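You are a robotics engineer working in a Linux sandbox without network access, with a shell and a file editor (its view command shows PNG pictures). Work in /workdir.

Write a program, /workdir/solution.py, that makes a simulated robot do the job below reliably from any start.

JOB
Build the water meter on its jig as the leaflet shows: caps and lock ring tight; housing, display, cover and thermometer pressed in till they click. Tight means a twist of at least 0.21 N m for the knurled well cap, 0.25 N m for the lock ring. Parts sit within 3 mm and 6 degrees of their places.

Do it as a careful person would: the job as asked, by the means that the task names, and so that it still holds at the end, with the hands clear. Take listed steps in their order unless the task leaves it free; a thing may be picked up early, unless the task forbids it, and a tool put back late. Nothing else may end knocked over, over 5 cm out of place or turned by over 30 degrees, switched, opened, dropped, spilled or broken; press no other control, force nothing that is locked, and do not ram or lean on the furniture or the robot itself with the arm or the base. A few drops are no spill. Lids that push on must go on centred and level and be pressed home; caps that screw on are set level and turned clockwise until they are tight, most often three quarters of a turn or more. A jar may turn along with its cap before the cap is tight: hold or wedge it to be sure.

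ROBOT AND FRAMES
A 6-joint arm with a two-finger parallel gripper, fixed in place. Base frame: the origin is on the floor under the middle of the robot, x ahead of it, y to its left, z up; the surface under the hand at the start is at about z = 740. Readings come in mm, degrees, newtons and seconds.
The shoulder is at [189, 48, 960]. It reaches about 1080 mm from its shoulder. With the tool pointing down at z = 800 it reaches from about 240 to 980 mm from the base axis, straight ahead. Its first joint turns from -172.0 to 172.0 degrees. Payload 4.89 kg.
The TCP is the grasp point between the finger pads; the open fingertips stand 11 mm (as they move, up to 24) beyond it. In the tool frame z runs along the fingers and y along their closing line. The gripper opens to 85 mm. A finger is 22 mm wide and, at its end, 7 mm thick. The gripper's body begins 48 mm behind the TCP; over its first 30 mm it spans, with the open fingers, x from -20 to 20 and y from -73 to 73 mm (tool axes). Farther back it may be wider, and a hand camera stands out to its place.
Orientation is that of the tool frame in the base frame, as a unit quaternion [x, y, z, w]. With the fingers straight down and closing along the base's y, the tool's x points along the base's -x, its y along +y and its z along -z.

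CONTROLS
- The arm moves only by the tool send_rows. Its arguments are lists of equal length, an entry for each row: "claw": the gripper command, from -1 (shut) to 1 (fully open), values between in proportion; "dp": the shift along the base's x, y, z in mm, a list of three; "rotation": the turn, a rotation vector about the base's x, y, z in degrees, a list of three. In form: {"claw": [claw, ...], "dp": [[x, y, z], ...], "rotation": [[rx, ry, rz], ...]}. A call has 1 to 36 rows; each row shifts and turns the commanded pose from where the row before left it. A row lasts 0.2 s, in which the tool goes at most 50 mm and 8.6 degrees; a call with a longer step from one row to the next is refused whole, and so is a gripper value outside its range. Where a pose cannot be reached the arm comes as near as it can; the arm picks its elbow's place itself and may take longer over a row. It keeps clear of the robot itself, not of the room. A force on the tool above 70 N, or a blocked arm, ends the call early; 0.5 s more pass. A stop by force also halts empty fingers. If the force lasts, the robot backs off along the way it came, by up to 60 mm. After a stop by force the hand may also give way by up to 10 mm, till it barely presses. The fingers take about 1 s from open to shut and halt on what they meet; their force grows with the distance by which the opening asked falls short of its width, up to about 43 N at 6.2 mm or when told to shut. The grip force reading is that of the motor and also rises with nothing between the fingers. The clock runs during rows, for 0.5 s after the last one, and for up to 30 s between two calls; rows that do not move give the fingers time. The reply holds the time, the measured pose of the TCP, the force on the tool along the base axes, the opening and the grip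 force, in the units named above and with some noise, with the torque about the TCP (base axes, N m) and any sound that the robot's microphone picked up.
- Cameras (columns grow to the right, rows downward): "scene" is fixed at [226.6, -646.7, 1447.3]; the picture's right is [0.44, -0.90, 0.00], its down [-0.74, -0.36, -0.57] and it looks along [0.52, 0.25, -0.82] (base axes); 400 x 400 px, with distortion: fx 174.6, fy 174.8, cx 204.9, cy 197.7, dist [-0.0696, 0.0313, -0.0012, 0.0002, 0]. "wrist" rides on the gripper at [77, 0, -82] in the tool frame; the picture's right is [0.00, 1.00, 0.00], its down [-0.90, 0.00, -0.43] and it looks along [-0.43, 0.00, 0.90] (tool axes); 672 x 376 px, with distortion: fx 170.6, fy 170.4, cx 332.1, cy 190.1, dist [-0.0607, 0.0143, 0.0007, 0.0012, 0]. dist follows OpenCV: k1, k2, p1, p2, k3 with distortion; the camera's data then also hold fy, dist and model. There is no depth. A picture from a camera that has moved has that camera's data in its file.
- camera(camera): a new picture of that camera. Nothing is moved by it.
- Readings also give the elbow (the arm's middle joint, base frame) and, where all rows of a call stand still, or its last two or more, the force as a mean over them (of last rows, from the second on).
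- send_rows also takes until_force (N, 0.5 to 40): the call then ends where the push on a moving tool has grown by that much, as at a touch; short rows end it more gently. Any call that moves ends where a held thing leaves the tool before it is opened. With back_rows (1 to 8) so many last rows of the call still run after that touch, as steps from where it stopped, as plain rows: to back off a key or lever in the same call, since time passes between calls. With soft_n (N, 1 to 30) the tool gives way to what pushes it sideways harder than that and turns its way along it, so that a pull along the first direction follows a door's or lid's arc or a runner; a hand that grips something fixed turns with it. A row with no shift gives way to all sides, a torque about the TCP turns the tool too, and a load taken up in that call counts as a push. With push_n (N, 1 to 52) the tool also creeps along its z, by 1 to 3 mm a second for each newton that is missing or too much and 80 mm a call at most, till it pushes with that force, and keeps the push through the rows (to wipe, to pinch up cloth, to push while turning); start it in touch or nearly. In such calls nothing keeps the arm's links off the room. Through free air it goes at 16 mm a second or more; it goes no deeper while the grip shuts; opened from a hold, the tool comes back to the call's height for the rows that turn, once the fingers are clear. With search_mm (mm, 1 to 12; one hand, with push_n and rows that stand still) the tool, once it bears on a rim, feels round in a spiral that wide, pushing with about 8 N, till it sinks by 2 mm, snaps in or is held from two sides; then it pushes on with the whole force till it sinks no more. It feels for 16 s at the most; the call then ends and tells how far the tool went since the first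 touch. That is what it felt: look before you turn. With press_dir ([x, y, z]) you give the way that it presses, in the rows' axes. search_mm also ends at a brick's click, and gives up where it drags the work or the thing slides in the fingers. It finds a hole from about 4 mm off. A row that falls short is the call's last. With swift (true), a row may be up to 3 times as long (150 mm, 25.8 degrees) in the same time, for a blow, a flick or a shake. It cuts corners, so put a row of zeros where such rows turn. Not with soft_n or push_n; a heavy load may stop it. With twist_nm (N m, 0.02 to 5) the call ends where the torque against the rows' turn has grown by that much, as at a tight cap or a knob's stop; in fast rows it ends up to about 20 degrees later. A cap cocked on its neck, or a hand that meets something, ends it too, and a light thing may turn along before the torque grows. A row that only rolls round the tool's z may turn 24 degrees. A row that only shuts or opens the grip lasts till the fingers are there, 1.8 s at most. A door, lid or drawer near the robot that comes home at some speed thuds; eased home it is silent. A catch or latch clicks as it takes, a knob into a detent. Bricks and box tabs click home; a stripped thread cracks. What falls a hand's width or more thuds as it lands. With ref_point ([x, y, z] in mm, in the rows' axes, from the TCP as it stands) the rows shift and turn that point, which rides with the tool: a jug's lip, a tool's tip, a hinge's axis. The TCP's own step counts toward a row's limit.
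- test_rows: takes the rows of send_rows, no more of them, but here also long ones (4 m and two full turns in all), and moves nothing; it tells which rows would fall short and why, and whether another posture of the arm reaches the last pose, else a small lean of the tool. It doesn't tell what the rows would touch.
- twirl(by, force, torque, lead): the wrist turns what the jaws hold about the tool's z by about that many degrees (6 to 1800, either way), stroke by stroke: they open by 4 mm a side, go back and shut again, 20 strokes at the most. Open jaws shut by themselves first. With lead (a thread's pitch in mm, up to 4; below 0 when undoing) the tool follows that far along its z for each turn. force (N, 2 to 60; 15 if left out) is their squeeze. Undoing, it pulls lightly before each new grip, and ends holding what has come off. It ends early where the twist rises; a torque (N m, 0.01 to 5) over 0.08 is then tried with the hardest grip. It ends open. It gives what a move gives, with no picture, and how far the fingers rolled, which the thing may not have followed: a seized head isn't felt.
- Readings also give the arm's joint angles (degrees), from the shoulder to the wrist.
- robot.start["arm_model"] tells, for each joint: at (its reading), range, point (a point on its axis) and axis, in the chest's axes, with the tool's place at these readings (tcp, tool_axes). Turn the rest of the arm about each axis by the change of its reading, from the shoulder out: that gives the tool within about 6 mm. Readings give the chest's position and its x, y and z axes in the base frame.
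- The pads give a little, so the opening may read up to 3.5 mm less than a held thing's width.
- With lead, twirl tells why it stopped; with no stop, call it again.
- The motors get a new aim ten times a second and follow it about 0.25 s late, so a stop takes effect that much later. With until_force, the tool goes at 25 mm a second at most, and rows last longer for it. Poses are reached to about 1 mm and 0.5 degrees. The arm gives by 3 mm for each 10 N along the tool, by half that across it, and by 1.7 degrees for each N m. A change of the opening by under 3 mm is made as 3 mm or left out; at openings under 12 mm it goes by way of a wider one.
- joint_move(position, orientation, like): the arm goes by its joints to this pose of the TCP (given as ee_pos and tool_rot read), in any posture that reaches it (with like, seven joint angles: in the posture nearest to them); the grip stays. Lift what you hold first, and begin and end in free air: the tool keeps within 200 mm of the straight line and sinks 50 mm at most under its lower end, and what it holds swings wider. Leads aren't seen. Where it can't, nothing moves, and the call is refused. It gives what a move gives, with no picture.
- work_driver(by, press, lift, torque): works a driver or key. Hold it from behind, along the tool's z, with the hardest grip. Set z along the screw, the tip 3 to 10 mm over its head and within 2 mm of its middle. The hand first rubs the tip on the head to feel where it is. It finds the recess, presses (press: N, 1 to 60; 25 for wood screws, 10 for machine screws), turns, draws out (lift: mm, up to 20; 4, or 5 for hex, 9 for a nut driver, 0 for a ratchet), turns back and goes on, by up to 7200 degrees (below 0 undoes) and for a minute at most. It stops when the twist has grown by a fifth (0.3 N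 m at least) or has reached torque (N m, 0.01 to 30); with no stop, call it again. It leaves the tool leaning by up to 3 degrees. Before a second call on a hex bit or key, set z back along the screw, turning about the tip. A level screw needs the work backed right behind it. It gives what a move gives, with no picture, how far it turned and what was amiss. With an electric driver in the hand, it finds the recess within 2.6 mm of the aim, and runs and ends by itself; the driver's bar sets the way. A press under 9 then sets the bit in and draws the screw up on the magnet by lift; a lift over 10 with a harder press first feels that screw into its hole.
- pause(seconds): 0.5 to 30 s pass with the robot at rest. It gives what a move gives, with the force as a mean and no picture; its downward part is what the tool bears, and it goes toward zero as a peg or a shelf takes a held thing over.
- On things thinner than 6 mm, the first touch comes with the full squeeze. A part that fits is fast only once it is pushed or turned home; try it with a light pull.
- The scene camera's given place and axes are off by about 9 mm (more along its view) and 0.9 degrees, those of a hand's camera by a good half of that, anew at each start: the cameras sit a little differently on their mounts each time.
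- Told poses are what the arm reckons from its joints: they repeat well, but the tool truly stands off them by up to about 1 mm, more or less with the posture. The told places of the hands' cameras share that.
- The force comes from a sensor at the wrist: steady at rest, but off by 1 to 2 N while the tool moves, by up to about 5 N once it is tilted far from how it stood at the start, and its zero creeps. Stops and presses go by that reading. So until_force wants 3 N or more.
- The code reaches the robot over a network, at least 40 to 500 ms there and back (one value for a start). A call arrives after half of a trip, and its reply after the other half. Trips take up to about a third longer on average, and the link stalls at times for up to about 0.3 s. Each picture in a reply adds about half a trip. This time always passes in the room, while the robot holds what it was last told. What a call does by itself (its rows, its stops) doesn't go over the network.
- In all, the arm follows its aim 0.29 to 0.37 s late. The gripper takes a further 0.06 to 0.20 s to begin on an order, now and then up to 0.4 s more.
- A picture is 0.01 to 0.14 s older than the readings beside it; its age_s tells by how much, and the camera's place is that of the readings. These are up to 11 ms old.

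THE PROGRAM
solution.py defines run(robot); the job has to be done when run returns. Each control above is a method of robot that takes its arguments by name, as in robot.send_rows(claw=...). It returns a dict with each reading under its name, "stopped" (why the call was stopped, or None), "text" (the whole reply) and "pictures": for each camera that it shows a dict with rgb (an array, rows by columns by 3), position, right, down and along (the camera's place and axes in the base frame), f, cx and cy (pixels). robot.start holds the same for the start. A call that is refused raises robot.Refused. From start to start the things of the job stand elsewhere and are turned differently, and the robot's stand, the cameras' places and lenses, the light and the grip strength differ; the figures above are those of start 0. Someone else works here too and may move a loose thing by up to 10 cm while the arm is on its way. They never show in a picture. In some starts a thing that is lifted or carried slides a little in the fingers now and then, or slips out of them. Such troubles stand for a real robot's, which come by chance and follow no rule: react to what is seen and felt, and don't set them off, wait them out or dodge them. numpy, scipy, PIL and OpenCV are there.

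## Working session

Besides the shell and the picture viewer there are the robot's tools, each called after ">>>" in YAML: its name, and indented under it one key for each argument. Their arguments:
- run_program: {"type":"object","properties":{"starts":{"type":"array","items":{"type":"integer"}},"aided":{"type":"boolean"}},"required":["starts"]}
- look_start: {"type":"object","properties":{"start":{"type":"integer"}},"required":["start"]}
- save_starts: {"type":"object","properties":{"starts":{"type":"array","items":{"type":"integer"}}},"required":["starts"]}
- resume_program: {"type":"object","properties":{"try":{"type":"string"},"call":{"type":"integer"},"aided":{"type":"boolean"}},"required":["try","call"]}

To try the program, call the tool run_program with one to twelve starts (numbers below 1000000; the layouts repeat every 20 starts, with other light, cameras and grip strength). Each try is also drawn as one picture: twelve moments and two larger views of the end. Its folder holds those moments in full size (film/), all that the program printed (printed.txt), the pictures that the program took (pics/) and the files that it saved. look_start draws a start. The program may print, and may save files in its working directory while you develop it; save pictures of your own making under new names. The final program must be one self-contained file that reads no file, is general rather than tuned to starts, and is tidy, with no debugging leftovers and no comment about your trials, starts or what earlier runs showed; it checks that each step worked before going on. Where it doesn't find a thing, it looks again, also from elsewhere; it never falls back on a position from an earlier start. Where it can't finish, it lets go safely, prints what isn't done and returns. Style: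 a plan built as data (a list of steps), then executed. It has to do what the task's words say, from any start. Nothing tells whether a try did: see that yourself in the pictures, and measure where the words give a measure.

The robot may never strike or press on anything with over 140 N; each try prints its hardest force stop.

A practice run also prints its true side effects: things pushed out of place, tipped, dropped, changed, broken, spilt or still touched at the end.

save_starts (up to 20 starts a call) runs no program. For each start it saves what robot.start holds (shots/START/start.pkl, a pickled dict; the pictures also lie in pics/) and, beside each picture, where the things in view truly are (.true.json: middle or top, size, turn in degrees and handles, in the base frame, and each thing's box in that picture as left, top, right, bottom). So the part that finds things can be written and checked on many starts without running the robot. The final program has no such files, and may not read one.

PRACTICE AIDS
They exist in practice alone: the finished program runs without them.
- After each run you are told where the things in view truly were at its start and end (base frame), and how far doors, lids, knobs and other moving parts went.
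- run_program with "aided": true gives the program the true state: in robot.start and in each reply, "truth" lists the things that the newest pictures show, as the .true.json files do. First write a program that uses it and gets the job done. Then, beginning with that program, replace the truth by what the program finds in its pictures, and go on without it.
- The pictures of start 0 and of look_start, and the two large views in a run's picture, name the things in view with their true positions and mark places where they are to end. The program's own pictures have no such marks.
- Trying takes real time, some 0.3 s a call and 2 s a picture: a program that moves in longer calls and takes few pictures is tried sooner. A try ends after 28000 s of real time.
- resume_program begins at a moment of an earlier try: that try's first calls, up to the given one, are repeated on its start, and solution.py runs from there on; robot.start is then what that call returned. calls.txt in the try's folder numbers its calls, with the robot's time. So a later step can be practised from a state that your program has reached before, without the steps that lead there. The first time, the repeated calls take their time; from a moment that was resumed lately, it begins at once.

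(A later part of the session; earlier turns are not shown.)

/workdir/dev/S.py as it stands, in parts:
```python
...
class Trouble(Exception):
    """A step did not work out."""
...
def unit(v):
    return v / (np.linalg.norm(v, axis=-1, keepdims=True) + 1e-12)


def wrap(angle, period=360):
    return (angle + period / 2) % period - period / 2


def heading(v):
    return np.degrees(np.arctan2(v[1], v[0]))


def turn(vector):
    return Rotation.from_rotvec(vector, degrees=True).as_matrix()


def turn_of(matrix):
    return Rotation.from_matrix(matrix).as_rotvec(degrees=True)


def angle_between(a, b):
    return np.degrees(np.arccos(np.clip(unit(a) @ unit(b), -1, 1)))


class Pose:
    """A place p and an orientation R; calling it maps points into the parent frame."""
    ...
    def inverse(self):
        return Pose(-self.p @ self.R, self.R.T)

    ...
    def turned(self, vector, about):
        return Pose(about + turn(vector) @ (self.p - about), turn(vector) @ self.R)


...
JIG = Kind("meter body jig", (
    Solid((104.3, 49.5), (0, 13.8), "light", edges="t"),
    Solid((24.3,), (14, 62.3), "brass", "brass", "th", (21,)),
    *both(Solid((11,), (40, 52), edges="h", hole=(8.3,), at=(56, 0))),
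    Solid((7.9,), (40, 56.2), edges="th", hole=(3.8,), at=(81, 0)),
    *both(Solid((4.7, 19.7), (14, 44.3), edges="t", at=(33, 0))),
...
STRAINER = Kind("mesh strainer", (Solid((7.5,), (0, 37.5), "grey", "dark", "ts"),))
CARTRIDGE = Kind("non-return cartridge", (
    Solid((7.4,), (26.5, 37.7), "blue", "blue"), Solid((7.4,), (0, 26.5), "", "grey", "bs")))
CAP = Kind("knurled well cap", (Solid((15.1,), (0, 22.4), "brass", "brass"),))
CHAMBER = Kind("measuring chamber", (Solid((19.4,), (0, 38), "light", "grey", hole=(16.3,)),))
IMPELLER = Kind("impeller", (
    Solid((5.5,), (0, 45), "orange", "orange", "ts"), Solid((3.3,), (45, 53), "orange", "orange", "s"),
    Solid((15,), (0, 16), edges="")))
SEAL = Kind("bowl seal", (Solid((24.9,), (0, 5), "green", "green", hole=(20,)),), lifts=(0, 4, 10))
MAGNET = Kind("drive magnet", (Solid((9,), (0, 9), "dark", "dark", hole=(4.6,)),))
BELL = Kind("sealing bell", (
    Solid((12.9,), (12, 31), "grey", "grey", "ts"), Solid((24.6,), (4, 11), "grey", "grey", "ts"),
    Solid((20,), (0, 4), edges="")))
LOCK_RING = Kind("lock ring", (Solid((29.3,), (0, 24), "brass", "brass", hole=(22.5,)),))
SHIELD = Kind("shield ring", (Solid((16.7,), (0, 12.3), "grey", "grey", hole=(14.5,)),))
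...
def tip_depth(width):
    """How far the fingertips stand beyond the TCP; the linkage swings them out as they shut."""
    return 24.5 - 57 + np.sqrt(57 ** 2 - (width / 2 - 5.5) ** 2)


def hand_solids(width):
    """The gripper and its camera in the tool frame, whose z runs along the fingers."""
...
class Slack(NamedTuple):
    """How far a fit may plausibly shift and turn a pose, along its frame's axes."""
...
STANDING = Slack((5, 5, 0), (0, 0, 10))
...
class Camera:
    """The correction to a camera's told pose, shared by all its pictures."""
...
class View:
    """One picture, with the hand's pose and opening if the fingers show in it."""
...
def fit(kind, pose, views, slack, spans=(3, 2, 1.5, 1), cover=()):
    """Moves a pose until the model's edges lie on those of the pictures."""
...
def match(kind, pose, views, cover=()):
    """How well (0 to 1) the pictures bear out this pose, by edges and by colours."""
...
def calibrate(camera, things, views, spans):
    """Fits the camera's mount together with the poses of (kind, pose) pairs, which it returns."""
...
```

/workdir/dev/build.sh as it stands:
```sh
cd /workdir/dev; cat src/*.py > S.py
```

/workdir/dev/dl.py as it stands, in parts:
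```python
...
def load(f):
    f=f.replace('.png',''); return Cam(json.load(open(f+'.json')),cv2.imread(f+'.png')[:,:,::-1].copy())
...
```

>>> run_program:
  starts: [0,20]
  aided: true

```text
start 0: the program ran to its end; ended at 75 s after 42 calls; force stops 0; side effects: none; picture: runs/009_start0/film.png
truly, at the start (base frame, mm): mesh strainer middle [765.0, -237.0, 763.0], turned 34.0 degrees; non-return cartridge middle [814.0, -144.0, 763.0], turned -62.0 degrees; measuring chamber middle [698.0, -52.0, 763.0], turned -89.0 degrees; impeller middle [800.0, -98.0, 771.0], turned -8.0 degrees; drive magnet middle [340.0, -431.0, 748.0], turned -34.0 degrees; sealing bell middle [900.0, -139.0, 759.0], turned 39.0 degrees; shield ring middle [342.0, -505.0, 750.0], turned 55.0 degrees; lithium cell middle [331.0, -559.0, 757.0], turned 44.0 degrees; lithium cell middle [471.0, -413.0, 753.0], turned 48.0 degrees; meter circuit board middle [263.0, -547.0, 759.0], turned -136.0 degrees; knurled well cap middle [865.0, -72.0, 755.0], turned -118.0 degrees; knurled well cap middle [792.0, -203.0, 755.0], turned 45.0 degrees; lock ring middle [648.0, -121.0, 756.0], turned -138.0 degrees; head housing middle [414.0, -574.0, 763.0], turned -136.0 degrees; display block middle [475.0, -488.0, 752.0], turned 98.0 degrees; head cover middle [350.0, -637.0, 764.0], turned -136.0 degrees
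truly, at the end (base frame, mm): mesh strainer middle [765.0, -237.0, 763.0], turned 34.0 degrees; non-return cartridge middle [814.0, -144.0, 763.0], turned -62.0 degrees; measuring chamber middle [698.0, -52.0, 763.0], turned -89.0 degrees; impeller middle [800.0, -98.0, 771.0], turned -8.0 degrees; drive magnet middle [340.0, -431.0, 748.0], turned -34.0 degrees; bowl seal middle [782.0, -1.0, 752.0], turned -138.0 degrees; sealing bell middle [900.0, -139.0, 759.0], turned 39.0 degrees; shield ring middle [342.0, -505.0, 750.0], turned 55.0 degrees; lithium cell middle [331.0, -559.0, 757.0], turned 44.0 degrees; lithium cell middle [471.0, -413.0, 753.0], turned 48.0 degrees; meter circuit board middle [263.0, -547.0, 759.0], turned -136.0 degrees; knurled well cap middle [865.0, -72.0, 755.0], turned -118.0 degrees; knurled well cap middle [792.0, -203.0, 755.0], turned 45.0 degrees; lock ring middle [648.0, -121.0, 756.0], turned -138.0 degrees; head housing middle [414.0, -574.0, 763.0], turned -136.0 degrees; display block middle [475.0, -488.0, 752.0], turned 98.0 degrees
anded pose now lies on the row's line, as far along as the tool got
   pause t 49.4 p [548.3, -286.2, 762.4] F [0.5, 0.3, -0.5] T [-0.05, 0.07, 0.01] w 40.5 gf 0.0  mean force: [0.25, 0.53, -0.22]
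touch 25 t 55.2 p [548.4, -285.3, 763.9] F [0.1, 0.8, 0.1] T [-0.17, -0.03, 0.0] w 25.2 gf 0.0 stopped in row 9: the force on the tool changed by as much as was asked; the commanded pose now lies on the row's line, as far along as the tool got stopped in row 9: the force on the tool changed by as much as was asked; the commanded pose now lies on the row's line, as far along as the tool got
   pause t 56.6 p [548.4, -285.3, 763.9] F [-0.3, 0.9, -0.3] T [-0.13, -0.06, 0.0] w 25.2 gf 0.0  mean force: [-0.04, 1.05, -0.09]
touch 12 t 62.3 p [548.6, -285.7, 764.4] F [0.8, 0.8, 0.2] T [-0.14, 0.1, 0.01] w 12.3 gf 0.1 stopped in row 8: the force on the tool changed by as much as was asked; the commanded pose now lies on the row's line, as far along as the tool got stopped in row 8: the force on the tool changed by as much as was asked; the commanded pose now lies on the row's line, as far along as the tool got
   pause t 63.8 p [548.6, -285.6, 764.4] F [0.5, 1.4, 0.0] T [-0.19, 0.1, 0.02] w 12.3 gf 0.1  mean force: [0.73, 1.05, -0.03]
touch 0 t 69.4 p [548.6, -285.7, 764.0] F [0.4, 0.5, 0.1] T [-0.08, 0.04, 0.0] w 0.0 gf 31.3 stopped in row 8: the force on the tool changed by as much as was asked; the commanded pose now lies on the row's line, as far along as the tool got stopped in row 8: the force on the tool changed by as much as was asked; the commanded pose now lies on the row's line, as far along as the tool got
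   pause t 70.9 p [548.6, -285.7, 764.0] F [0.2, 0.5, -0.5] T [-0.06, 0.04, 0.0] w 0.0 gf 31.4  mean force: [0.29, 0.35, -0.33]
clock: 72.2
ee_pos: [549.1, -285.4, 773.5]
tool_rot: [0.383, 0.924, 0.0, -0.002]
ft_force: [0.2, 0.5, -1.0]
ft_torque: [-0.07, 0.02, 0.0]
width: 0.0
gripper_force: 31.0
joint angles: [-43.9, 30.1, 0.0, 112.5, 142.5, 90.1, 1.1]
elbow: [217.9, -142.9, 1328.0]
joints allow a turn about the tool's z of: [170.0, -170.0]
chest position: [-0.0, 0.1, 960.1]
chest axes: [[1.0, 0.0, 0.0], [0.0, 1.0, 0.0], [0.0, 0.0, 1.0]]
{'position': array([ 494. , -230.6,  901.2]), 'right': array([0.7069, 0.7073, 0.0016]), 'down': array([ 0.6352, -0.6359,  0.4383]), 'along': array([ 0.311 , -0.3089, -0.8988]), 'f': 170.6, 'cx': 332.1, 'cy': 190.1, 'fy': 170.4, 'dist': array([-0.0607,  0.0143,  0.0007,  0.0012,  0.    ]), 'model': 'radial', 'age_s': 0.046}

start 20: the program ran to its end; ended at 149 s after 76 calls; force stops 0; side effects: none; picture: runs/009_start20/film.png
truly, at the start (base frame, mm): mesh strainer middle [765.0, -236.0, 763.0], turned 34.0 degrees; non-return cartridge middle [814.0, -143.0, 763.0], turned -62.0 degrees; measuring chamber middle [698.0, -52.0, 763.0], turned -89.0 degrees; impeller middle [800.0, -98.0, 771.0], turned -8.0 degrees; drive magnet middle [340.0, -431.0, 748.0], turned -34.0 degrees; bowl seal middle [782.0, -1.0, 752.0], turned -138.0 degrees; sealing bell middle [900.0, -139.0, 759.0], turned 39.0 degrees; shield ring middle [342.0, -505.0, 750.0], turned 55.0 degrees; lithium cell middle [331.0, -559.0, 757.0], turned 44.0 degrees; lithium cell middle [471.0, -413.0, 753.0], turned 48.0 degrees; meter circuit board middle [263.0, -547.0, 759.0], turned -136.0 degrees; knurled well cap middle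 [865.0, -72.0, 755.0], turned -118.0 degrees; knurled well cap middle [792.0, -202.0, 755.0], turned 45.0 degrees; lock ring middle [648.0, -121.0, 756.0], turned -138.0 degrees; head housing middle [415.0, -574.0, 763.0], turned -136.0 degrees; display block middle [475.0, -488.0, 752.0], turned 98.0 degrees
truly, at the end (base frame, mm): non-return cartridge middle [593.0, -411.0, 785.0], turned -46.0 degrees; measuring chamber middle [698.0, -52.0, 763.0], turned -89.0 degrees; impeller middle [800.0, -98.0, 771.0], turned -8.0 degrees; drive magnet middle [340.0, -431.0, 748.0], turned -34.0 degrees; bowl seal middle [782.0, -1.0, 752.0], turned -138.0 degrees; sealing bell middle [900.0, -139.0, 759.0], turned 39.0 degrees; shield ring middle [342.0, -505.0, 750.0], turned 55.0 degrees; lithium cell middle [331.0, -559.0, 757.0], turned 44.0 degrees; lithium cell middle [471.0, -413.0, 753.0], turned 48.0 degrees; meter circuit board middle [263.0, -547.0, 759.0], turned -136.0 degrees; knurled well cap middle [865.0, -72.0, 755.0], turned -118.0 degrees; knurled well cap middle [673.0, -331.0, 797.0], turned -138.0 degrees; lock ring middle [648.0, -121.0, 756.0], turned -138.0 degrees; head housing middle [415.0, -574.0, 763.0], turned -136.0 degrees; display block middle [475.0, -488.0, 752.0], turned 98.0 degrees; head cover middle [350.0, -637.0, 764.0], turned -136.0 degrees
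ll cap', 'centre': [865.0, -72.0, 755.0], 'size': [31.0, 31.0, 22.0], 'yaw': -118.0, 'tilt': 0, 'foot_top_z': [744.0, 766.0]}, {'name': 'knurled well cap', 'centre': [673.0, -331.0, 802.0], 'size': [31.0, 31.0, 22.0], 'yaw': 42.0, 'tilt': 0, 'foot_top_z': [791.0, 813.0]}]
twirl t 125.3 p [672.7, -331.6, 818.7] F [0.4, -0.4, 0.4] T [0.06, 0.08, 0.0] w 46.0 gf 0.0  mean force: [-0.05, -0.29, 0.46] fingers rolled: 900.0 strokes: 6
[{'name': 'knurled well cap', 'centre': [865.0, -72.0, 755.0], 'size': [31.0, 31.0, 22.0], 'yaw': -118.0, 'tilt': 0, 'foot_top_z': [744.0, 766.0]}, {'name': 'knurled well cap', 'centre': [673.0, -331.0, 797.0], 'size': [31.0, 31.0, 22.0], 'yaw': -138.0, 'tilt': 0, 'foot_top_z': [786.0, 809.0]}]
cap down t 133.5 p [747.2, -231.3, 879.2] F [-0.1, -0.2, 0.6] T [0.03, -0.04, 0.0] w 49.9 gf 0.1  out of reach, approached as far as the arm can: row 1 (row 1: joint 6 at its end (1 is at the shoulder); short by 16.0 mm and 8.0 degrees)
cap shut t 135.7 p [747.2, -231.3, 879.2] F [0.0, 0.2, 0.2] T [-0.03, -0.01, -0.01] w 0.0 gf 41.4  mean force: [0.05, -0.03, 0.41]
cap up t 136.6 p [752.8, -225.0, 879.4] F [-0.1, -0.6, 0.5] T [0.07, -0.03, -0.01] w 0.0 gf 40.5  out of reach, approached as far as the arm can: row 1 (row 1: joint 6 at its end (1 is at the shoulder); short by 31.0 mm and 1.0 degrees)
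fine [154.77 179.22  49.8 ] [-1.1000e-01 -1.5000e+00  1.1029e+02]
fine [152.37 176.92  49.8 ] [  0.35  -1.89 109.81]
cap on t 144.5 p [746.4, -233.3, 848.1] F [0.3, 0.2, 0.7] T [-0.02, 0.07, 0.02] w 0.0 gf 41.5 
  pause t 145.7 p [746.4, -233.3, 848.1] F [0.4, -0.1, 0.4] T [0.01, 0.09, 0.01] w 0.0 gf 41.2  mean force: [0.27, 0.17, 0.63]
[{'name': 'knurled well cap', 'centre': [865.0, -72.0, 755.0], 'size': [31.0, 31.0, 22.0], 'yaw': -118.0, 'tilt': 0, 'foot_top_z': [744.0, 766.0]}, {'name': 'knurled well cap', 'centre': [673.0, -331.0, 797.0], 'size': [31.0, 31.0, 22.0], 'yaw': -138.0, 'tilt': 0, 'foot_top_z': [786.0, 809.0]}]
twirl t 148.1 p [746.4, -233.3, 848.1] F [0.3, 0.3, 0.8] T [-0.05, 0.07, 0.01] w 0.0 gf 40.7 the jaws are shut, and hold nothing mean force: [0.29, 0.16, 0.66] fingers rolled: 0.0 strokes: 0 stopped: the jaws are shut, and hold nothing
[{'name': 'knurled well cap', 'centre': [865.0, -72.0, 755.0], 'size': [31.0, 31.0, 22.0], 'yaw': -118.0, 'tilt': 0, 'foot_top_z': [744.0, 766.0]}, {'name': 'knurled well cap', 'centre': [673.0, -331.0, 797.0], 'size': [31.0, 31.0, 22.0], 'yaw': -138.0, 'tilt': 0, 'foot_top_z': [786.0, 809.0]}]
```

```bash
cd /workdir/runs; sed 's/stopped in row.*//' 009_start0/printed.txt | head -26 | cut -c1-150; sed 's/stopped in row.*got//; s/mean force.*\] //' 009_start20/printed.txt | head -42 | cut -c1-230
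```

```text
fine [-0.58 -1.33  0.  ] [-0.11  0.04  0.08]
fine [-0.08 -0.03  0.4 ] [-0.15 -0.06  0.08]
fine [ 0.52  0.17 -0.4 ] [-0.15 -0.06  0.08]
[0.3, 0, 0] [-0.1  0.   0.1]
[0, 0.3, 0] [0. 0. 0.]
[0, 0, -0.3] [0. 0. 0.]
[0, 0, 0] [0. 0. 0.]
[0, 0, 0] [0.1 0.  0. ]
[1, 0, 0] [0.8 0.4 0. ]
[0, 0, -1] [-0.2  0.2 -1.3]
touch 85 t 24.4 p [548.8, -286.2, 750.9] F [0.7, 1.3, 0.2] T [-0.2, 0.09, 0.02] w 85.2 gf 0.1 
   pause t 25.9 p [548.8, -286.2, 750.9] F [0.3, 1.2, -0.4] T [-0.18, 0.04, 0.01] w 85.2 gf 0.4  mean force: [0.25, 1.16, -0.13]
touch 70 t 32.8 p [548.6, -285.8, 756.2] F [0.4, 0.9, -0.2] T [-0.13, 0.01, 0.01] w 70.5 gf 0.2 
   pause t 34.2 p [548.6, -285.8, 756.3] F [0.1, 0.7, -0.3] T [-0.09, 0.0, 0.02] w 70.5 gf 0.4  mean force: [0.17, 0.77, -0.3]
touch 55 t 40.5 p [549.7, -285.5, 759.9] F [0.7, 0.7, -0.3] T [-0.09, 0.06, 0.01] w 55.2 gf 0.4 
   pause t 42.0 p [549.7, -285.5, 759.9] F [0.6, 0.6, -0.4] T [-0.08, 0.08, 0.01] w 55.2 gf 0.2  mean force: [0.67, 0.73, -0.28]
touch 40 t 48.0 p [548.3, -286.2, 762.4] F [0.2, 0.7, 0.0] T [-0.11, 0.02, 0.01] w 40.5 gf 0.2 
   pause t 49.4 p [548.3, -286.2, 762.4] F [0.5, 0.3, -0.5] T [-0.05, 0.07, 0.01] w 40.5 gf 0.0  mean force: [0.25, 0.53, -0.22]
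touch 25 t 55.2 p [548.4, -285.3, 763.9] F [0.1, 0.8, 0.1] T [-0.17, -0.03, 0.0] w 25.2 gf 0.0 
   pause t 56.6 p [548.4, -285.3, 763.9] F [-0.3, 0.9, -0.3] T [-0.13, -0.06, 0.0] w 25.2 gf 0.0  mean force: [-0.04, 1.05, -0.09]
touch 12 t 62.3 p [548.6, -285.7, 764.4] F [0.8, 0.8, 0.2] T [-0.14, 0.1, 0.01] w 12.3 gf 0.1 
   pause t 63.8 p [548.6, -285.6, 764.4] F [0.5, 1.4, 0.0] T [-0.19, 0.1, 0.02] w 12.3 gf 0.1  mean force: [0.73, 1.05, -0.03]
touch 0 t 69.4 p [548.6, -285.7, 764.0] F [0.4, 0.5, 0.1] T [-0.08, 0.04, 0.0] w 0.0 gf 31.3 
   pause t 70.9 p [548.6, -285.7, 764.0] F [0.2, 0.5, -0.5] T [-0.06, 0.04, 0.0] w 0.0 gf 31.4  mean force: [0.29, 0.35, -0.33]
clock: 72.2
ee_pos: [549.1, -285.4, 773.5]
strainer down t 9.9 p [764.5, -237.0, 795.9] F [0.8, 0.2, 0.8] T [-0.02, 0.11, 0.0] w 35.6 gf 0.1 
strainer shut t 11.8 p [764.5, -237.1, 796.1] F [0.4, 0.3, 0.4] T [-0.03, 0.05, -0.01] w 14.7 gf 31.3  mean force: [0.68, 0.28, 0.68]
strainer up t 13.4 p [765.2, -237.0, 880.8] F [0.7, 0.5, -0.3] T [-0.05, 0.11, -0.02] w 14.7 gf 31.1 
fine [ 0.07 -0.28 -0.3 ] [ 0.39 -0.34 -0.08]
fine [0.27 0.12 0.5 ] [-0.26  0.02 -0.08]
strainer in t 20.8 p [672.6, -331.2, 818.2] F [0.3, -0.3, 0.8] T [-0.08, 0.06, 0.01] w 14.7 gf 30.4 
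  pause t 22.0 p [672.6, -331.0, 818.3] F [-2.0, -2.5, 0.9] T [-0.1, 0.11, 0.02] w 14.7 gf 30.5  mean force: [-1.02, -1.44, 0.8]
open t 23.7 p [673.6, -331.1, 818.2] F [0.6, 0.3, 0.9] T [-0.05, 0.07, 0.02] w 29.7 gf 0.0  mean force: [0.24, 0.11, 0.52]
[{'name': 'mesh strainer', 'centre': [672.0, -332.0, 785.0], 'size': [15.0, 15.0, 38.0], 'yaw': 33.0, 'tilt': 0, 'foot_top_z': [766.0, 804.0]}]
cartridge down t 32.1 p [813.5, -144.0, 796.3] F [0.5, 0.2, 0.5] T [-0.05, 0.08, 0.0] w 34.8 gf 0.2 
cartridge shut t 34.0 p [813.5, -144.0, 796.3] F [0.7, 0.3, 0.6] T [-0.05, 0.09, 0.0] w 14.7 gf 26.4  mean force: [0.67, 0.32, 0.64]
cartridge up t 35.6 p [813.8, -143.8, 880.0] F [0.8, 0.4, 0.1] T [-0.06, 0.12, -0.03] w 14.7 gf 27.7 
fine [ 0.37  0.42 -0.6 ] [-0.11 -0.04 -0.23]
fine [-0.53  0.12  0.5 ] [-0.11 -0.04  0.28]
cartridge in t 42.6 p [593.4, -409.9, 842.8] F [0.4, 0.1, 0.7] T [-0.02, 0.07, -0.02] w 14.7 gf 27.8 
  pause t 43.8 p [593.5, -409.9, 842.9] F [0.5, 0.0, 0.5] T [-0.02, 0.08, -0.02] w 14.7 gf 27.9  mean force: [0.37, 0.29, 0.5]
open t 45.6 p [594.0, -409.9, 843.2] F [0.7, 0.1, 0.3] T [-0.04, 0.1, -0.01] w 29.7 gf 0.1  mean force: [0.4, 0.11, 0.55]
[{'name': 'non-return cartridge', 'centre': [593.0, -411.0, 785.0], 'size': [15.0, 15.0, 38.0], 'yaw': -46.0, 'tilt': 0, 'foot_top_z': [766.0, 804.0]}]
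cap down t 54.6 p [791.9, -202.4, 774.7] F [0.5, 0.0, 1.1] T [0.0, 0.06, 0.01] w 49.5 gf 0.1 
cap shut t 56.8 p [791.9, -202.5, 774.7] F [0.2, -0.2, 1.1] T [0.0, 0.01, 0.02] w 30.8 gf 53.6  mean force: [0.46, -0.08, 1.01]
cap up t 58.3 p [791.1, -202.9, 880.3] F [0.3, 0.4, -0.3] T [-0.07, 0.08, -0.02] w 30.8 gf 54.1 
fine [-0.13  0.22 -0.3 ] [-0.3   0.12  0.28]
fine [-0.03  0.12 -0.5 ] [ 0.21  0.09 -0.18]
cap on t 64.8 p [672.6, -331.0, 821.7] F [0.4, -0.1, 0.7] T [-0.04, 0.11, 0.02] w 30.8 gf 53.7 
  pause t 66.0 p [672.6, -331.0, 821.7] F [-3.1, -0.2, 0.9] T [-0.01, 0.06, 0.03] w 30.8 gf 54.0  mean force: [-1.72, -0.06, 0.85]
[{'name': 'knurled well cap', 'centre': [865.0, -72.0, 755.0], 'size': [31.0, 31.0, 22.0], 'yaw': -118.0, 'tilt': 0, 'foot_top_z': [744.0, 766.0]}, {'name': 'knurled well cap', 'centre': [673.0, -331.0, 802.0], 'size': [31.0, 31.0
twirl t 125.3 p [672.7, -331.6, 818.7] F [0.4, -0.4, 0.4] T [0.06, 0.08, 0.0] w 46.0 gf 0.0  fingers rolled: 900.0 strokes: 6
[{'name': 'knurled well cap', 'centre': [865.0, -72.0, 755.0], 'size': [31.0, 31.0, 22.0], 'yaw': -118.0, 'tilt': 0, 'foot_top_z': [744.0, 766.0]}, {'name': 'knurled well cap', 'centre': [673.0, -331.0, 797.0], 'size': [31.0, 31.0
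cap down t 133.5 p [747.2, -231.3, 879.2] F [-0.1, -0.2, 0.6] T [0.03, -0.04, 0.0] w 49.9 gf 0.1  out of reach, approached as far as the arm can: row 1 (row 1: joint 6 at its end (1 is at the shoulder); short by 16.0 mm and 8.0 de
cap shut t 135.7 p [747.2, -231.3, 879.2] F [0.0, 0.2, 0.2] T [-0.03, -0.01, -0.01] w 0.0 gf 41.4  mean force: [0.05, -0.03, 0.41]
cap up t 136.6 p [752.8, -225.0, 879.4] F [-0.1, -0.6, 0.5] T [0.07, -0.03, -0.01] w 0.0 gf 40.5  out of reach, approached as far as the arm can: row 1 (row 1: joint 6 at its end (1 is at the shoulder); short by 31.0 mm and 1.0 de
fine [154.77 179.22  49.8 ] [-1.1000e-01 -1.5000e+00  1.1029e+02]
fine [152.37 176.92  49.8 ] [  0.35  -1.89 109.81]
cap on t 144.5 p [746.4, -233.3, 848.1] F [0.3, 0.2, 0.7] T [-0.02, 0.07, 0.02] w 0.0 gf 41.5 
  pause t 145.7 p [746.4, -233.3, 848.1] F [0.4, -0.1, 0.4] T [0.01, 0.09, 0.01] w 0.0 gf 41.2  mean force: [0.27, 0.17, 0.63]
[{'name': 'knurled well cap', 'centre': [865.0, -72.0, 755.0], 'size': [31.0, 31.0, 22.0], 'yaw': -118.0, 'tilt': 0, 'foot_top_z': [744.0, 766.0]}, {'name': 'knurled well cap', 'centre': [673.0, -331.0, 797.0], 'size': [31.0, 31.0
twirl t 148.1 p [746.4, -233.3, 848.1] F [0.3, 0.3, 0.8] T [-0.05, 0.07, 0.01] w 0.0 gf 40.7 the jaws are shut, and hold nothing fingers rolled: 0.0 strokes: 0 stopped: the jaws are shut, and hold nothing
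[{'name': 'knurled well cap', 'centre': [865.0, -72.0, 755.0], 'size': [31.0, 31.0, 22.0], 'yaw': -118.0, 'tilt': 0, 'foot_top_z': [744.0, 766.0]}, {'name': 'knurled well cap', 'centre': [673.0, -331.0, 797.0], 'size': [31.0, 31.0
```

View /workdir/runs/009_start20/film.png

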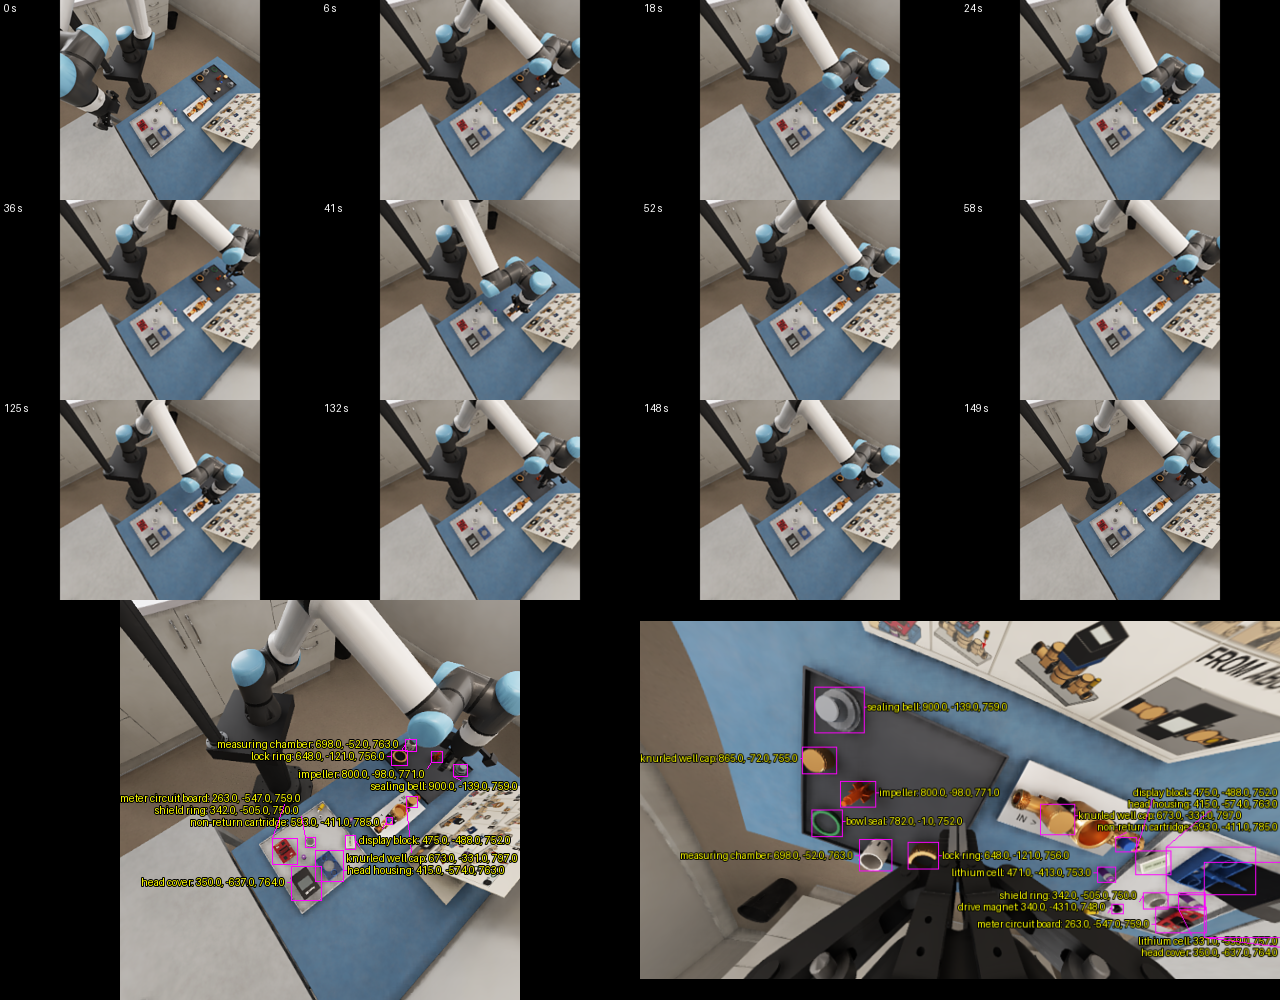

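```bash
cd /workdir/dev
cat > src/d_arm.py <<'E'


# ---------------------------------------------------------------- the arm

FINGERS_DOWN = np.diag([-1.0, 1.0, -1.0])
TOLD_MOUNT = Pose((77, 0, -82), turn(Y * -25.47) @ turn(Z * 90))


def pointing(yaw, tilt=0):
    """A hand orientation: yaw 0 has the camera on the -x side, and a positive tilt lowers it."""
    return turn(Z * yaw) @ turn(Y * -tilt) @ FINGERS_DOWN


def yaw_and_lean(R):
    """Splits a hand orientation into a turn about the vertical and a lean that follows it."""
    axis = np.cross(-Z, R[:, 2])
    lean = unit(axis) * angle_between(-Z, R[:, 2])
    return heading((turn(-lean) @ R @ FINGERS_DOWN)[:, 0]), lean


class Arm:
    """Moves the hand and keeps the newest readings."""

    def __init__(self, robot):
        self.robot = robot
        self.wrist_camera = Camera()
        self.take(robot.start)

    def take(self, reading):
        """Notes the readings of a call that chose its own aim and opening."""
        self.note(reading)
        self.aim, self.opening = self.pose, self.width
        return reading

    def note(self, reading):
        self.reading = reading
        self.pose = Pose(reading["ee_pos"], Rotation.from_quat(reading["tool_rot"]).as_matrix())
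        self.width = reading["width"]

    def path(self, start, goal, step):
        """Poses from start to goal, turning the way that keeps the last joint within its range."""
        (yaw, lean), (last_yaw, last_lean) = yaw_and_lean(start.R), yaw_and_lean(goal.R)
        joints = self.reading["joint angles"]
        near = joints[0] - joints[6] if start is self.aim else -45
        yaw = near + wrap(yaw - near)
        last_yaw = -45 + wrap(last_yaw + 45) if abs(wrap(last_yaw - yaw)) > 15 else yaw + wrap(last_yaw - yaw)
        swing = abs(last_yaw - yaw) + np.linalg.norm(last_lean - lean)
        count = int(np.ceil(max(np.linalg.norm(goal.p - start.p) / step, swing / 8, 1)))
        return [Pose(start.p + s * (goal.p - start.p),
                     turn(lean + s * (last_lean - lean)) @ pointing(yaw + s * (last_yaw - yaw)))
                for s in np.arange(1, count + 1) / count]

    def send(self, poses, **options):
        """Runs through the poses, a row each. Tells whether something stopped it early."""
        for first in range(0, len(poses), 36):
            chain = [self.aim, *poses[first:first + 36]]
            self.note(self.robot.send_rows(
                claw=[float(np.clip(self.opening / 42.5 - 1, -1, 1))] * (len(chain) - 1),
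                dp=[(b.p - a.p).tolist() for a, b in zip(chain, chain[1:])],
                rotation=[turn_of(b.R @ a.R.T).tolist() for a, b in zip(chain, chain[1:])], **options))
            self.aim = chain[-1]
            if self.reading["stopped"] or np.linalg.norm(self.aim.p - self.pose.p) > 3:
                self.aim = self.pose
                return True
        return False

    def move(self, *goals, step=40):
        poses = []
        for goal in goals:
            poses += self.path(poses[-1] if poses else self.aim, goal, step)
        if self.send(poses + poses[-1:]):
            raise Trouble(f"the arm did not get there ({self.reading['stopped'] or 'out of reach'})")

    def feel(self, shift, force, step=2):
        """Moves until it touches something with that force. Tells whether it did."""
        return self.send(self.path(self.aim, self.aim + shift, step), until_force=force)

    def grip(self, opening):
        self.opening = opening
        self.send([self.aim] * 3)

    def look(self):
        view = View(self.robot.camera(camera="wrist")["pictures"]["wrist"], self.wrist_camera, width=self.width)
        view.hand = view.told @ TOLD_MOUNT.inverse
        return view
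E
sh build.sh; cat > xp.py <<'E'
"""experiment harness"""
import sys,os,time,pickle; sys.path.insert(0,'/workdir/dev')
from S import *
np.set_printoptions(precision=2,suppress=True,linewidth=170)
START=int(os.getcwd().split('start')[-1].split('/')[0]) if 'start' in os.getcwd() else -1
class Spy:
    Refused=Exception
    def __init__(s,robot): s.robot=robot; s.start=robot.start; s.log=[]; s.r=robot.start; s.tag=''; s.truth=[]
    def __getattr__(s,n):
        def f(**kw):
            r=getattr(s.robot,n)(**kw)
            if n=='camera':
                s.truth=r.get('truth') or []
                s.log.append(dict(tag=s.tag,r={k:v for k,v in s.r.items() if k!='pictures'},pic=r['pictures'][kw['camera']],truth=s.truth))
            elif 'ee_pos' in r: s.r=r
            return r
        return f
    def dump(s): pickle.dump(s.log,open('log.pkl','wb'))
SKIP=('clock','ee_pos','tool_rot','ft_','width','gripper_f','joint','elbow','chest','stopped in row')
class X_(Arm):
    def __init__(s,robot): super().__init__(Spy(robot)); s.jig=None
    def show(s,tag):
        r=s.reading; extra=[l for l in r['text'].split('\n') if not l.startswith(SKIP)]
        p=s.jig.inverse(s.pose.p) if s.jig else s.pose.p
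        print(tag,'t',r['clock'],'p',p.round(1),'F',r['ft_force'],'Tz',r['ft_torque'][2],'w',r['width'],'gf',r['gripper_force'],'STOP '+r['stopped'][:60] if r['stopped'] else '',*extra,flush=True)
    def pic(s,tag): s.robot.tag=tag; return s.look()
    def tell(s,name):
        for t in s.robot.truth:
            if name in t['name']: print('   true',t['name'],s.jig.inverse(t['centre'])[:2].round(1),np.array(t['foot_top_z'])-740,'yaw',t['yaw'],'tilt',t['tilt'])
    def cam_at(s,p,yaw,tilt,tag):
        R=pointing(yaw,tilt); s.move(Pose(p-R@TOLD_MOUNT.p,R)); return s.pic(tag)
    def calib(s,xy):
        j=Pose((*xy,740),yaw=-135)
        V=[s.cam_at(j((x,y,z)),-45+yaw,t,'cal') for x,y,z,yaw,t in((0,-110,260,0,0),(50,-50,185,60,0),(60,-90,140,40,30),(0,-10,180,0,0),(-60,-90,140,-40,30),(-50,-50,185,-60,0))]
        s.jig,=calibrate(s.wrist_camera,[(JIG,j)],V,(8,6,5,4,3,3,2,2,1.5,1,1)); m=s.wrist_camera.mount
        print('jig',s.jig.p,s.jig.yaw,'mount',m.p,turn_of(m.R)); pickle.dump((s.jig.p,s.jig.yaw,m.p,m.R),open(f'/workdir/dev/cal_{START}.pk','wb'))
    def recal(s):
        p,y,mp,mR=pickle.load(open(f'/workdir/dev/cal_{START}.pk','rb')); s.jig=Pose(p,yaw=y); s.wrist_camera.mount=Pose(mp,mR)
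    def up(s,z=900): s.move(Pose((*s.aim.p[:2],max(z,s.aim.p[2])),s.aim.R))
    def settle(s,goal,n=3):
        for i in range(n):
            e=goal.p-s.pose.p
            if np.linalg.norm(e[:2])<.3: break
            s.send([s.aim+e*(1,1,0)])
    def pick(s,kind,p,pyaw,yaw,tipz,w,squeeze=None,off=(0,0,0),opening=None):
        """tipz: height of fingertips over the part's foot"""
        pose=Pose(p,yaw=pyaw); s.up(); s.opening=opening or min(85,w+14); R=pointing(yaw)
        g=lambda: Pose(pose.p+R@off+Z*(tipz+tip_depth(w)),R)
        s.move(Pose((*g().p[:2],900),R),g()+Z*(kind.height+15)); v=s.pic(kind.name+' over'); pose=fit(kind,pose,[v],STANDING); print(kind.name,'fit',pose.p-p,round(pose.yaw-pyaw,1),round(match(kind,pose,[v]),2))
        if kind.period: R=pointing(yaw+pose.yaw-pyaw)
        s.move(g()+Z*(kind.height+2-tipz)); s.settle(g()); 
        if s.feel(Z*(g().p[2]-s.aim.p[2]),5,4): s.show('BUMP')
        s.grip(0 if squeeze is None else w-squeeze); s.show(kind.name+' shut'); s.held=s.pose.inverse@pose; s.kind=kind; s.up(); s.inhand()
    def inhand(s):
        v=s.pic(s.kind.name+' held'); p0=v.hand@s.held; cover=[(hand_solids(v.width)[:-2],v.hand)]
        p=fit(s.kind,p0,[v],Slack((1,.3,.3),(.5,2,2),v.hand.R),cover=cover); h=v.hand.inverse@p
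        print('   inhand',s.held.p,'->',h.p,turn_of(h.R@s.held.R.T),round(match(s.kind,p,[v],cover),2),'w',v.width)
    def over(s,x,y,z,yaw,pyaw=None):
        R=pointing(yaw) if pyaw is None else turn(Z*pyaw)@s.held.R.T
        g=Pose(s.jig((x,y,z))-R@s.held.p,R); s.up(max(900,g.p[2]+30)); s.move(Pose((*g.p[:2],s.aim.p[2]),R),g+Z*8); s.move(g); s.settle(g); s.pic(s.kind.name+' above')
    def foot(s): return s.jig.inverse(s.pose(s.held.p)).round(1)
    def lower(s,d,f=4):
        hit=s.feel(-Z*d,f,2); s.show('lower hit' if hit else 'lower free'); print('   foot',s.foot()); return hit
    def push(s,f,n=8,**kw):
        s.send([s.aim]*n,push_n=f,**kw); s.aim=s.pose; s.show('push %g'%f); print('   foot',s.foot())
    def drop(s,more=10):
        s.grip(s.width+more); s.move(s.aim+Z*45); s.pic(s.kind.name+' done'); s.tell(s.kind.name)
    def screw(s,by,torque,lead,force=30):
        s.take(s.robot.twirl(by=by,force=force,torque=torque,lead=lead)); s.show('twirl')
def runner(table):
    def run(robot):
        a=X_(robot)
        try: table[START](a)
        finally: a.robot.dump()
    return run
E
cat > e2.py <<'E'
import sys; sys.path.insert(0,'/workdir/dev')
from xp import *
def hyst(a):
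    a.move(Pose((600,-300,900),pointing(-45))); a.move(a.aim-Z*30)
    for ax in (X,Y,Z):
        p0=a.aim.p; out=[]
        for d in [.25]*7+[-.25]*9:
            a.send([a.aim+ax*d]); out.append(np.r_[(a.aim.p-p0)@ax,a.pose.p-a.aim.p])
        print(np.array(out).T)
    for k in range(4):
        a.move(Pose((600+50*k,-300+40*k,900),pointing(-45+20*k))); out=[]
        for d in range(6): a.move(a.aim-Z*8); out.append(np.r_[a.pose.p-a.aim.p,turn_of(a.pose.R@a.aim.R.T)])
        print(np.array(out).T)
def caps(a):
    a.calib((633.4,-370.4))
    for k,p,x in ((STRAINER,(765,-237,744),-56),(CARTRIDGE,(814,-144,744),56)):
        a.pick(k,p,0,-45,29,14.8,4); a.over(x,0,55,-45); a.lower(32); a.drop()
    for p,x,lead in (((792,-203,744),-56,2),((865,-72,744),56,1.5)):
        a.pick(CAP,p,0,-45,12,30.5); a.over(x,0,67,-45); a.lower(25); a.pic('cap on'); a.tell('cap')
        for k in range(4):
            a.screw(450 if k<2 else 300,.33,lead); a.pic('cap'); a.tell('cap')
            if 'stop' in a.reading['text']: break
        a.grip(0); a.show('regrip')
        for k in range(6):
            a.send([a.aim.turned(-Z*1.5,a.aim.p)]*1,twist_nm=.4); a.show('  test')
            if abs(a.reading['ft_torque'][2])>.3: break
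        a.drop()
def stack(a):
    a.calib((633.4,-370.4))
    a.pick(CHAMBER,(698,-52,744),0,-45,31,38.8,4); a.over(0,0,65,-45); a.lower(45); a.drop()
    a.pick(IMPELLER,(800,-98,744),0,-45,42,11.4,4); a.over(0,0,72,-45); a.lower(50); a.drop()
    a.pick(SEAL,(782,-1,750),0,-45,.8,49.8,2.5); a.over(0,0,72,-45); a.lower(15); a.drop()
    a.pick(MAGNET,(340,-431,744),0,-45,1.5,18,4); a.over(0,0,92,-45); a.lower(20); a.drop()
    a.pick(BELL,(900,-139,744),0,-45,20,25.8,4); a.over(0,0,92,-45); a.lower(35); a.drop()
    a.pick(LOCK_RING,(648,-121,744),0,-45,12,58.6); a.over(0,0,85,-45); a.lower(40); a.pic('ring on'); a.tell('lock')
    for k in range(4):
        a.screw(450 if k<2 else 300,.38,2); a.pic('ring'); a.tell('lock')
        if 'stop' in a.reading['text']: break
    a.drop(0)
    a.pick(SHIELD,(342,-505,744),0,-45,4,33.4,4); a.over(0,0,100,-45); a.lower(35); a.drop()
run=runner({0:hyst,20:caps,40:stack})
E
python -c "
from S import *
print(TOLD_MOUNT.R.T.round(4)); print(yaw_and_lean(pointing(30,20)))"; cp e2.py ../solution.py
```

```text
[[ 0.      1.      0.    ]
 [-0.9028  0.     -0.43  ]
 [-0.43    0.      0.9028]]
(np.float64(29.999999999999996), array([ 10.        , -17.32050808,   0.        ]))
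```

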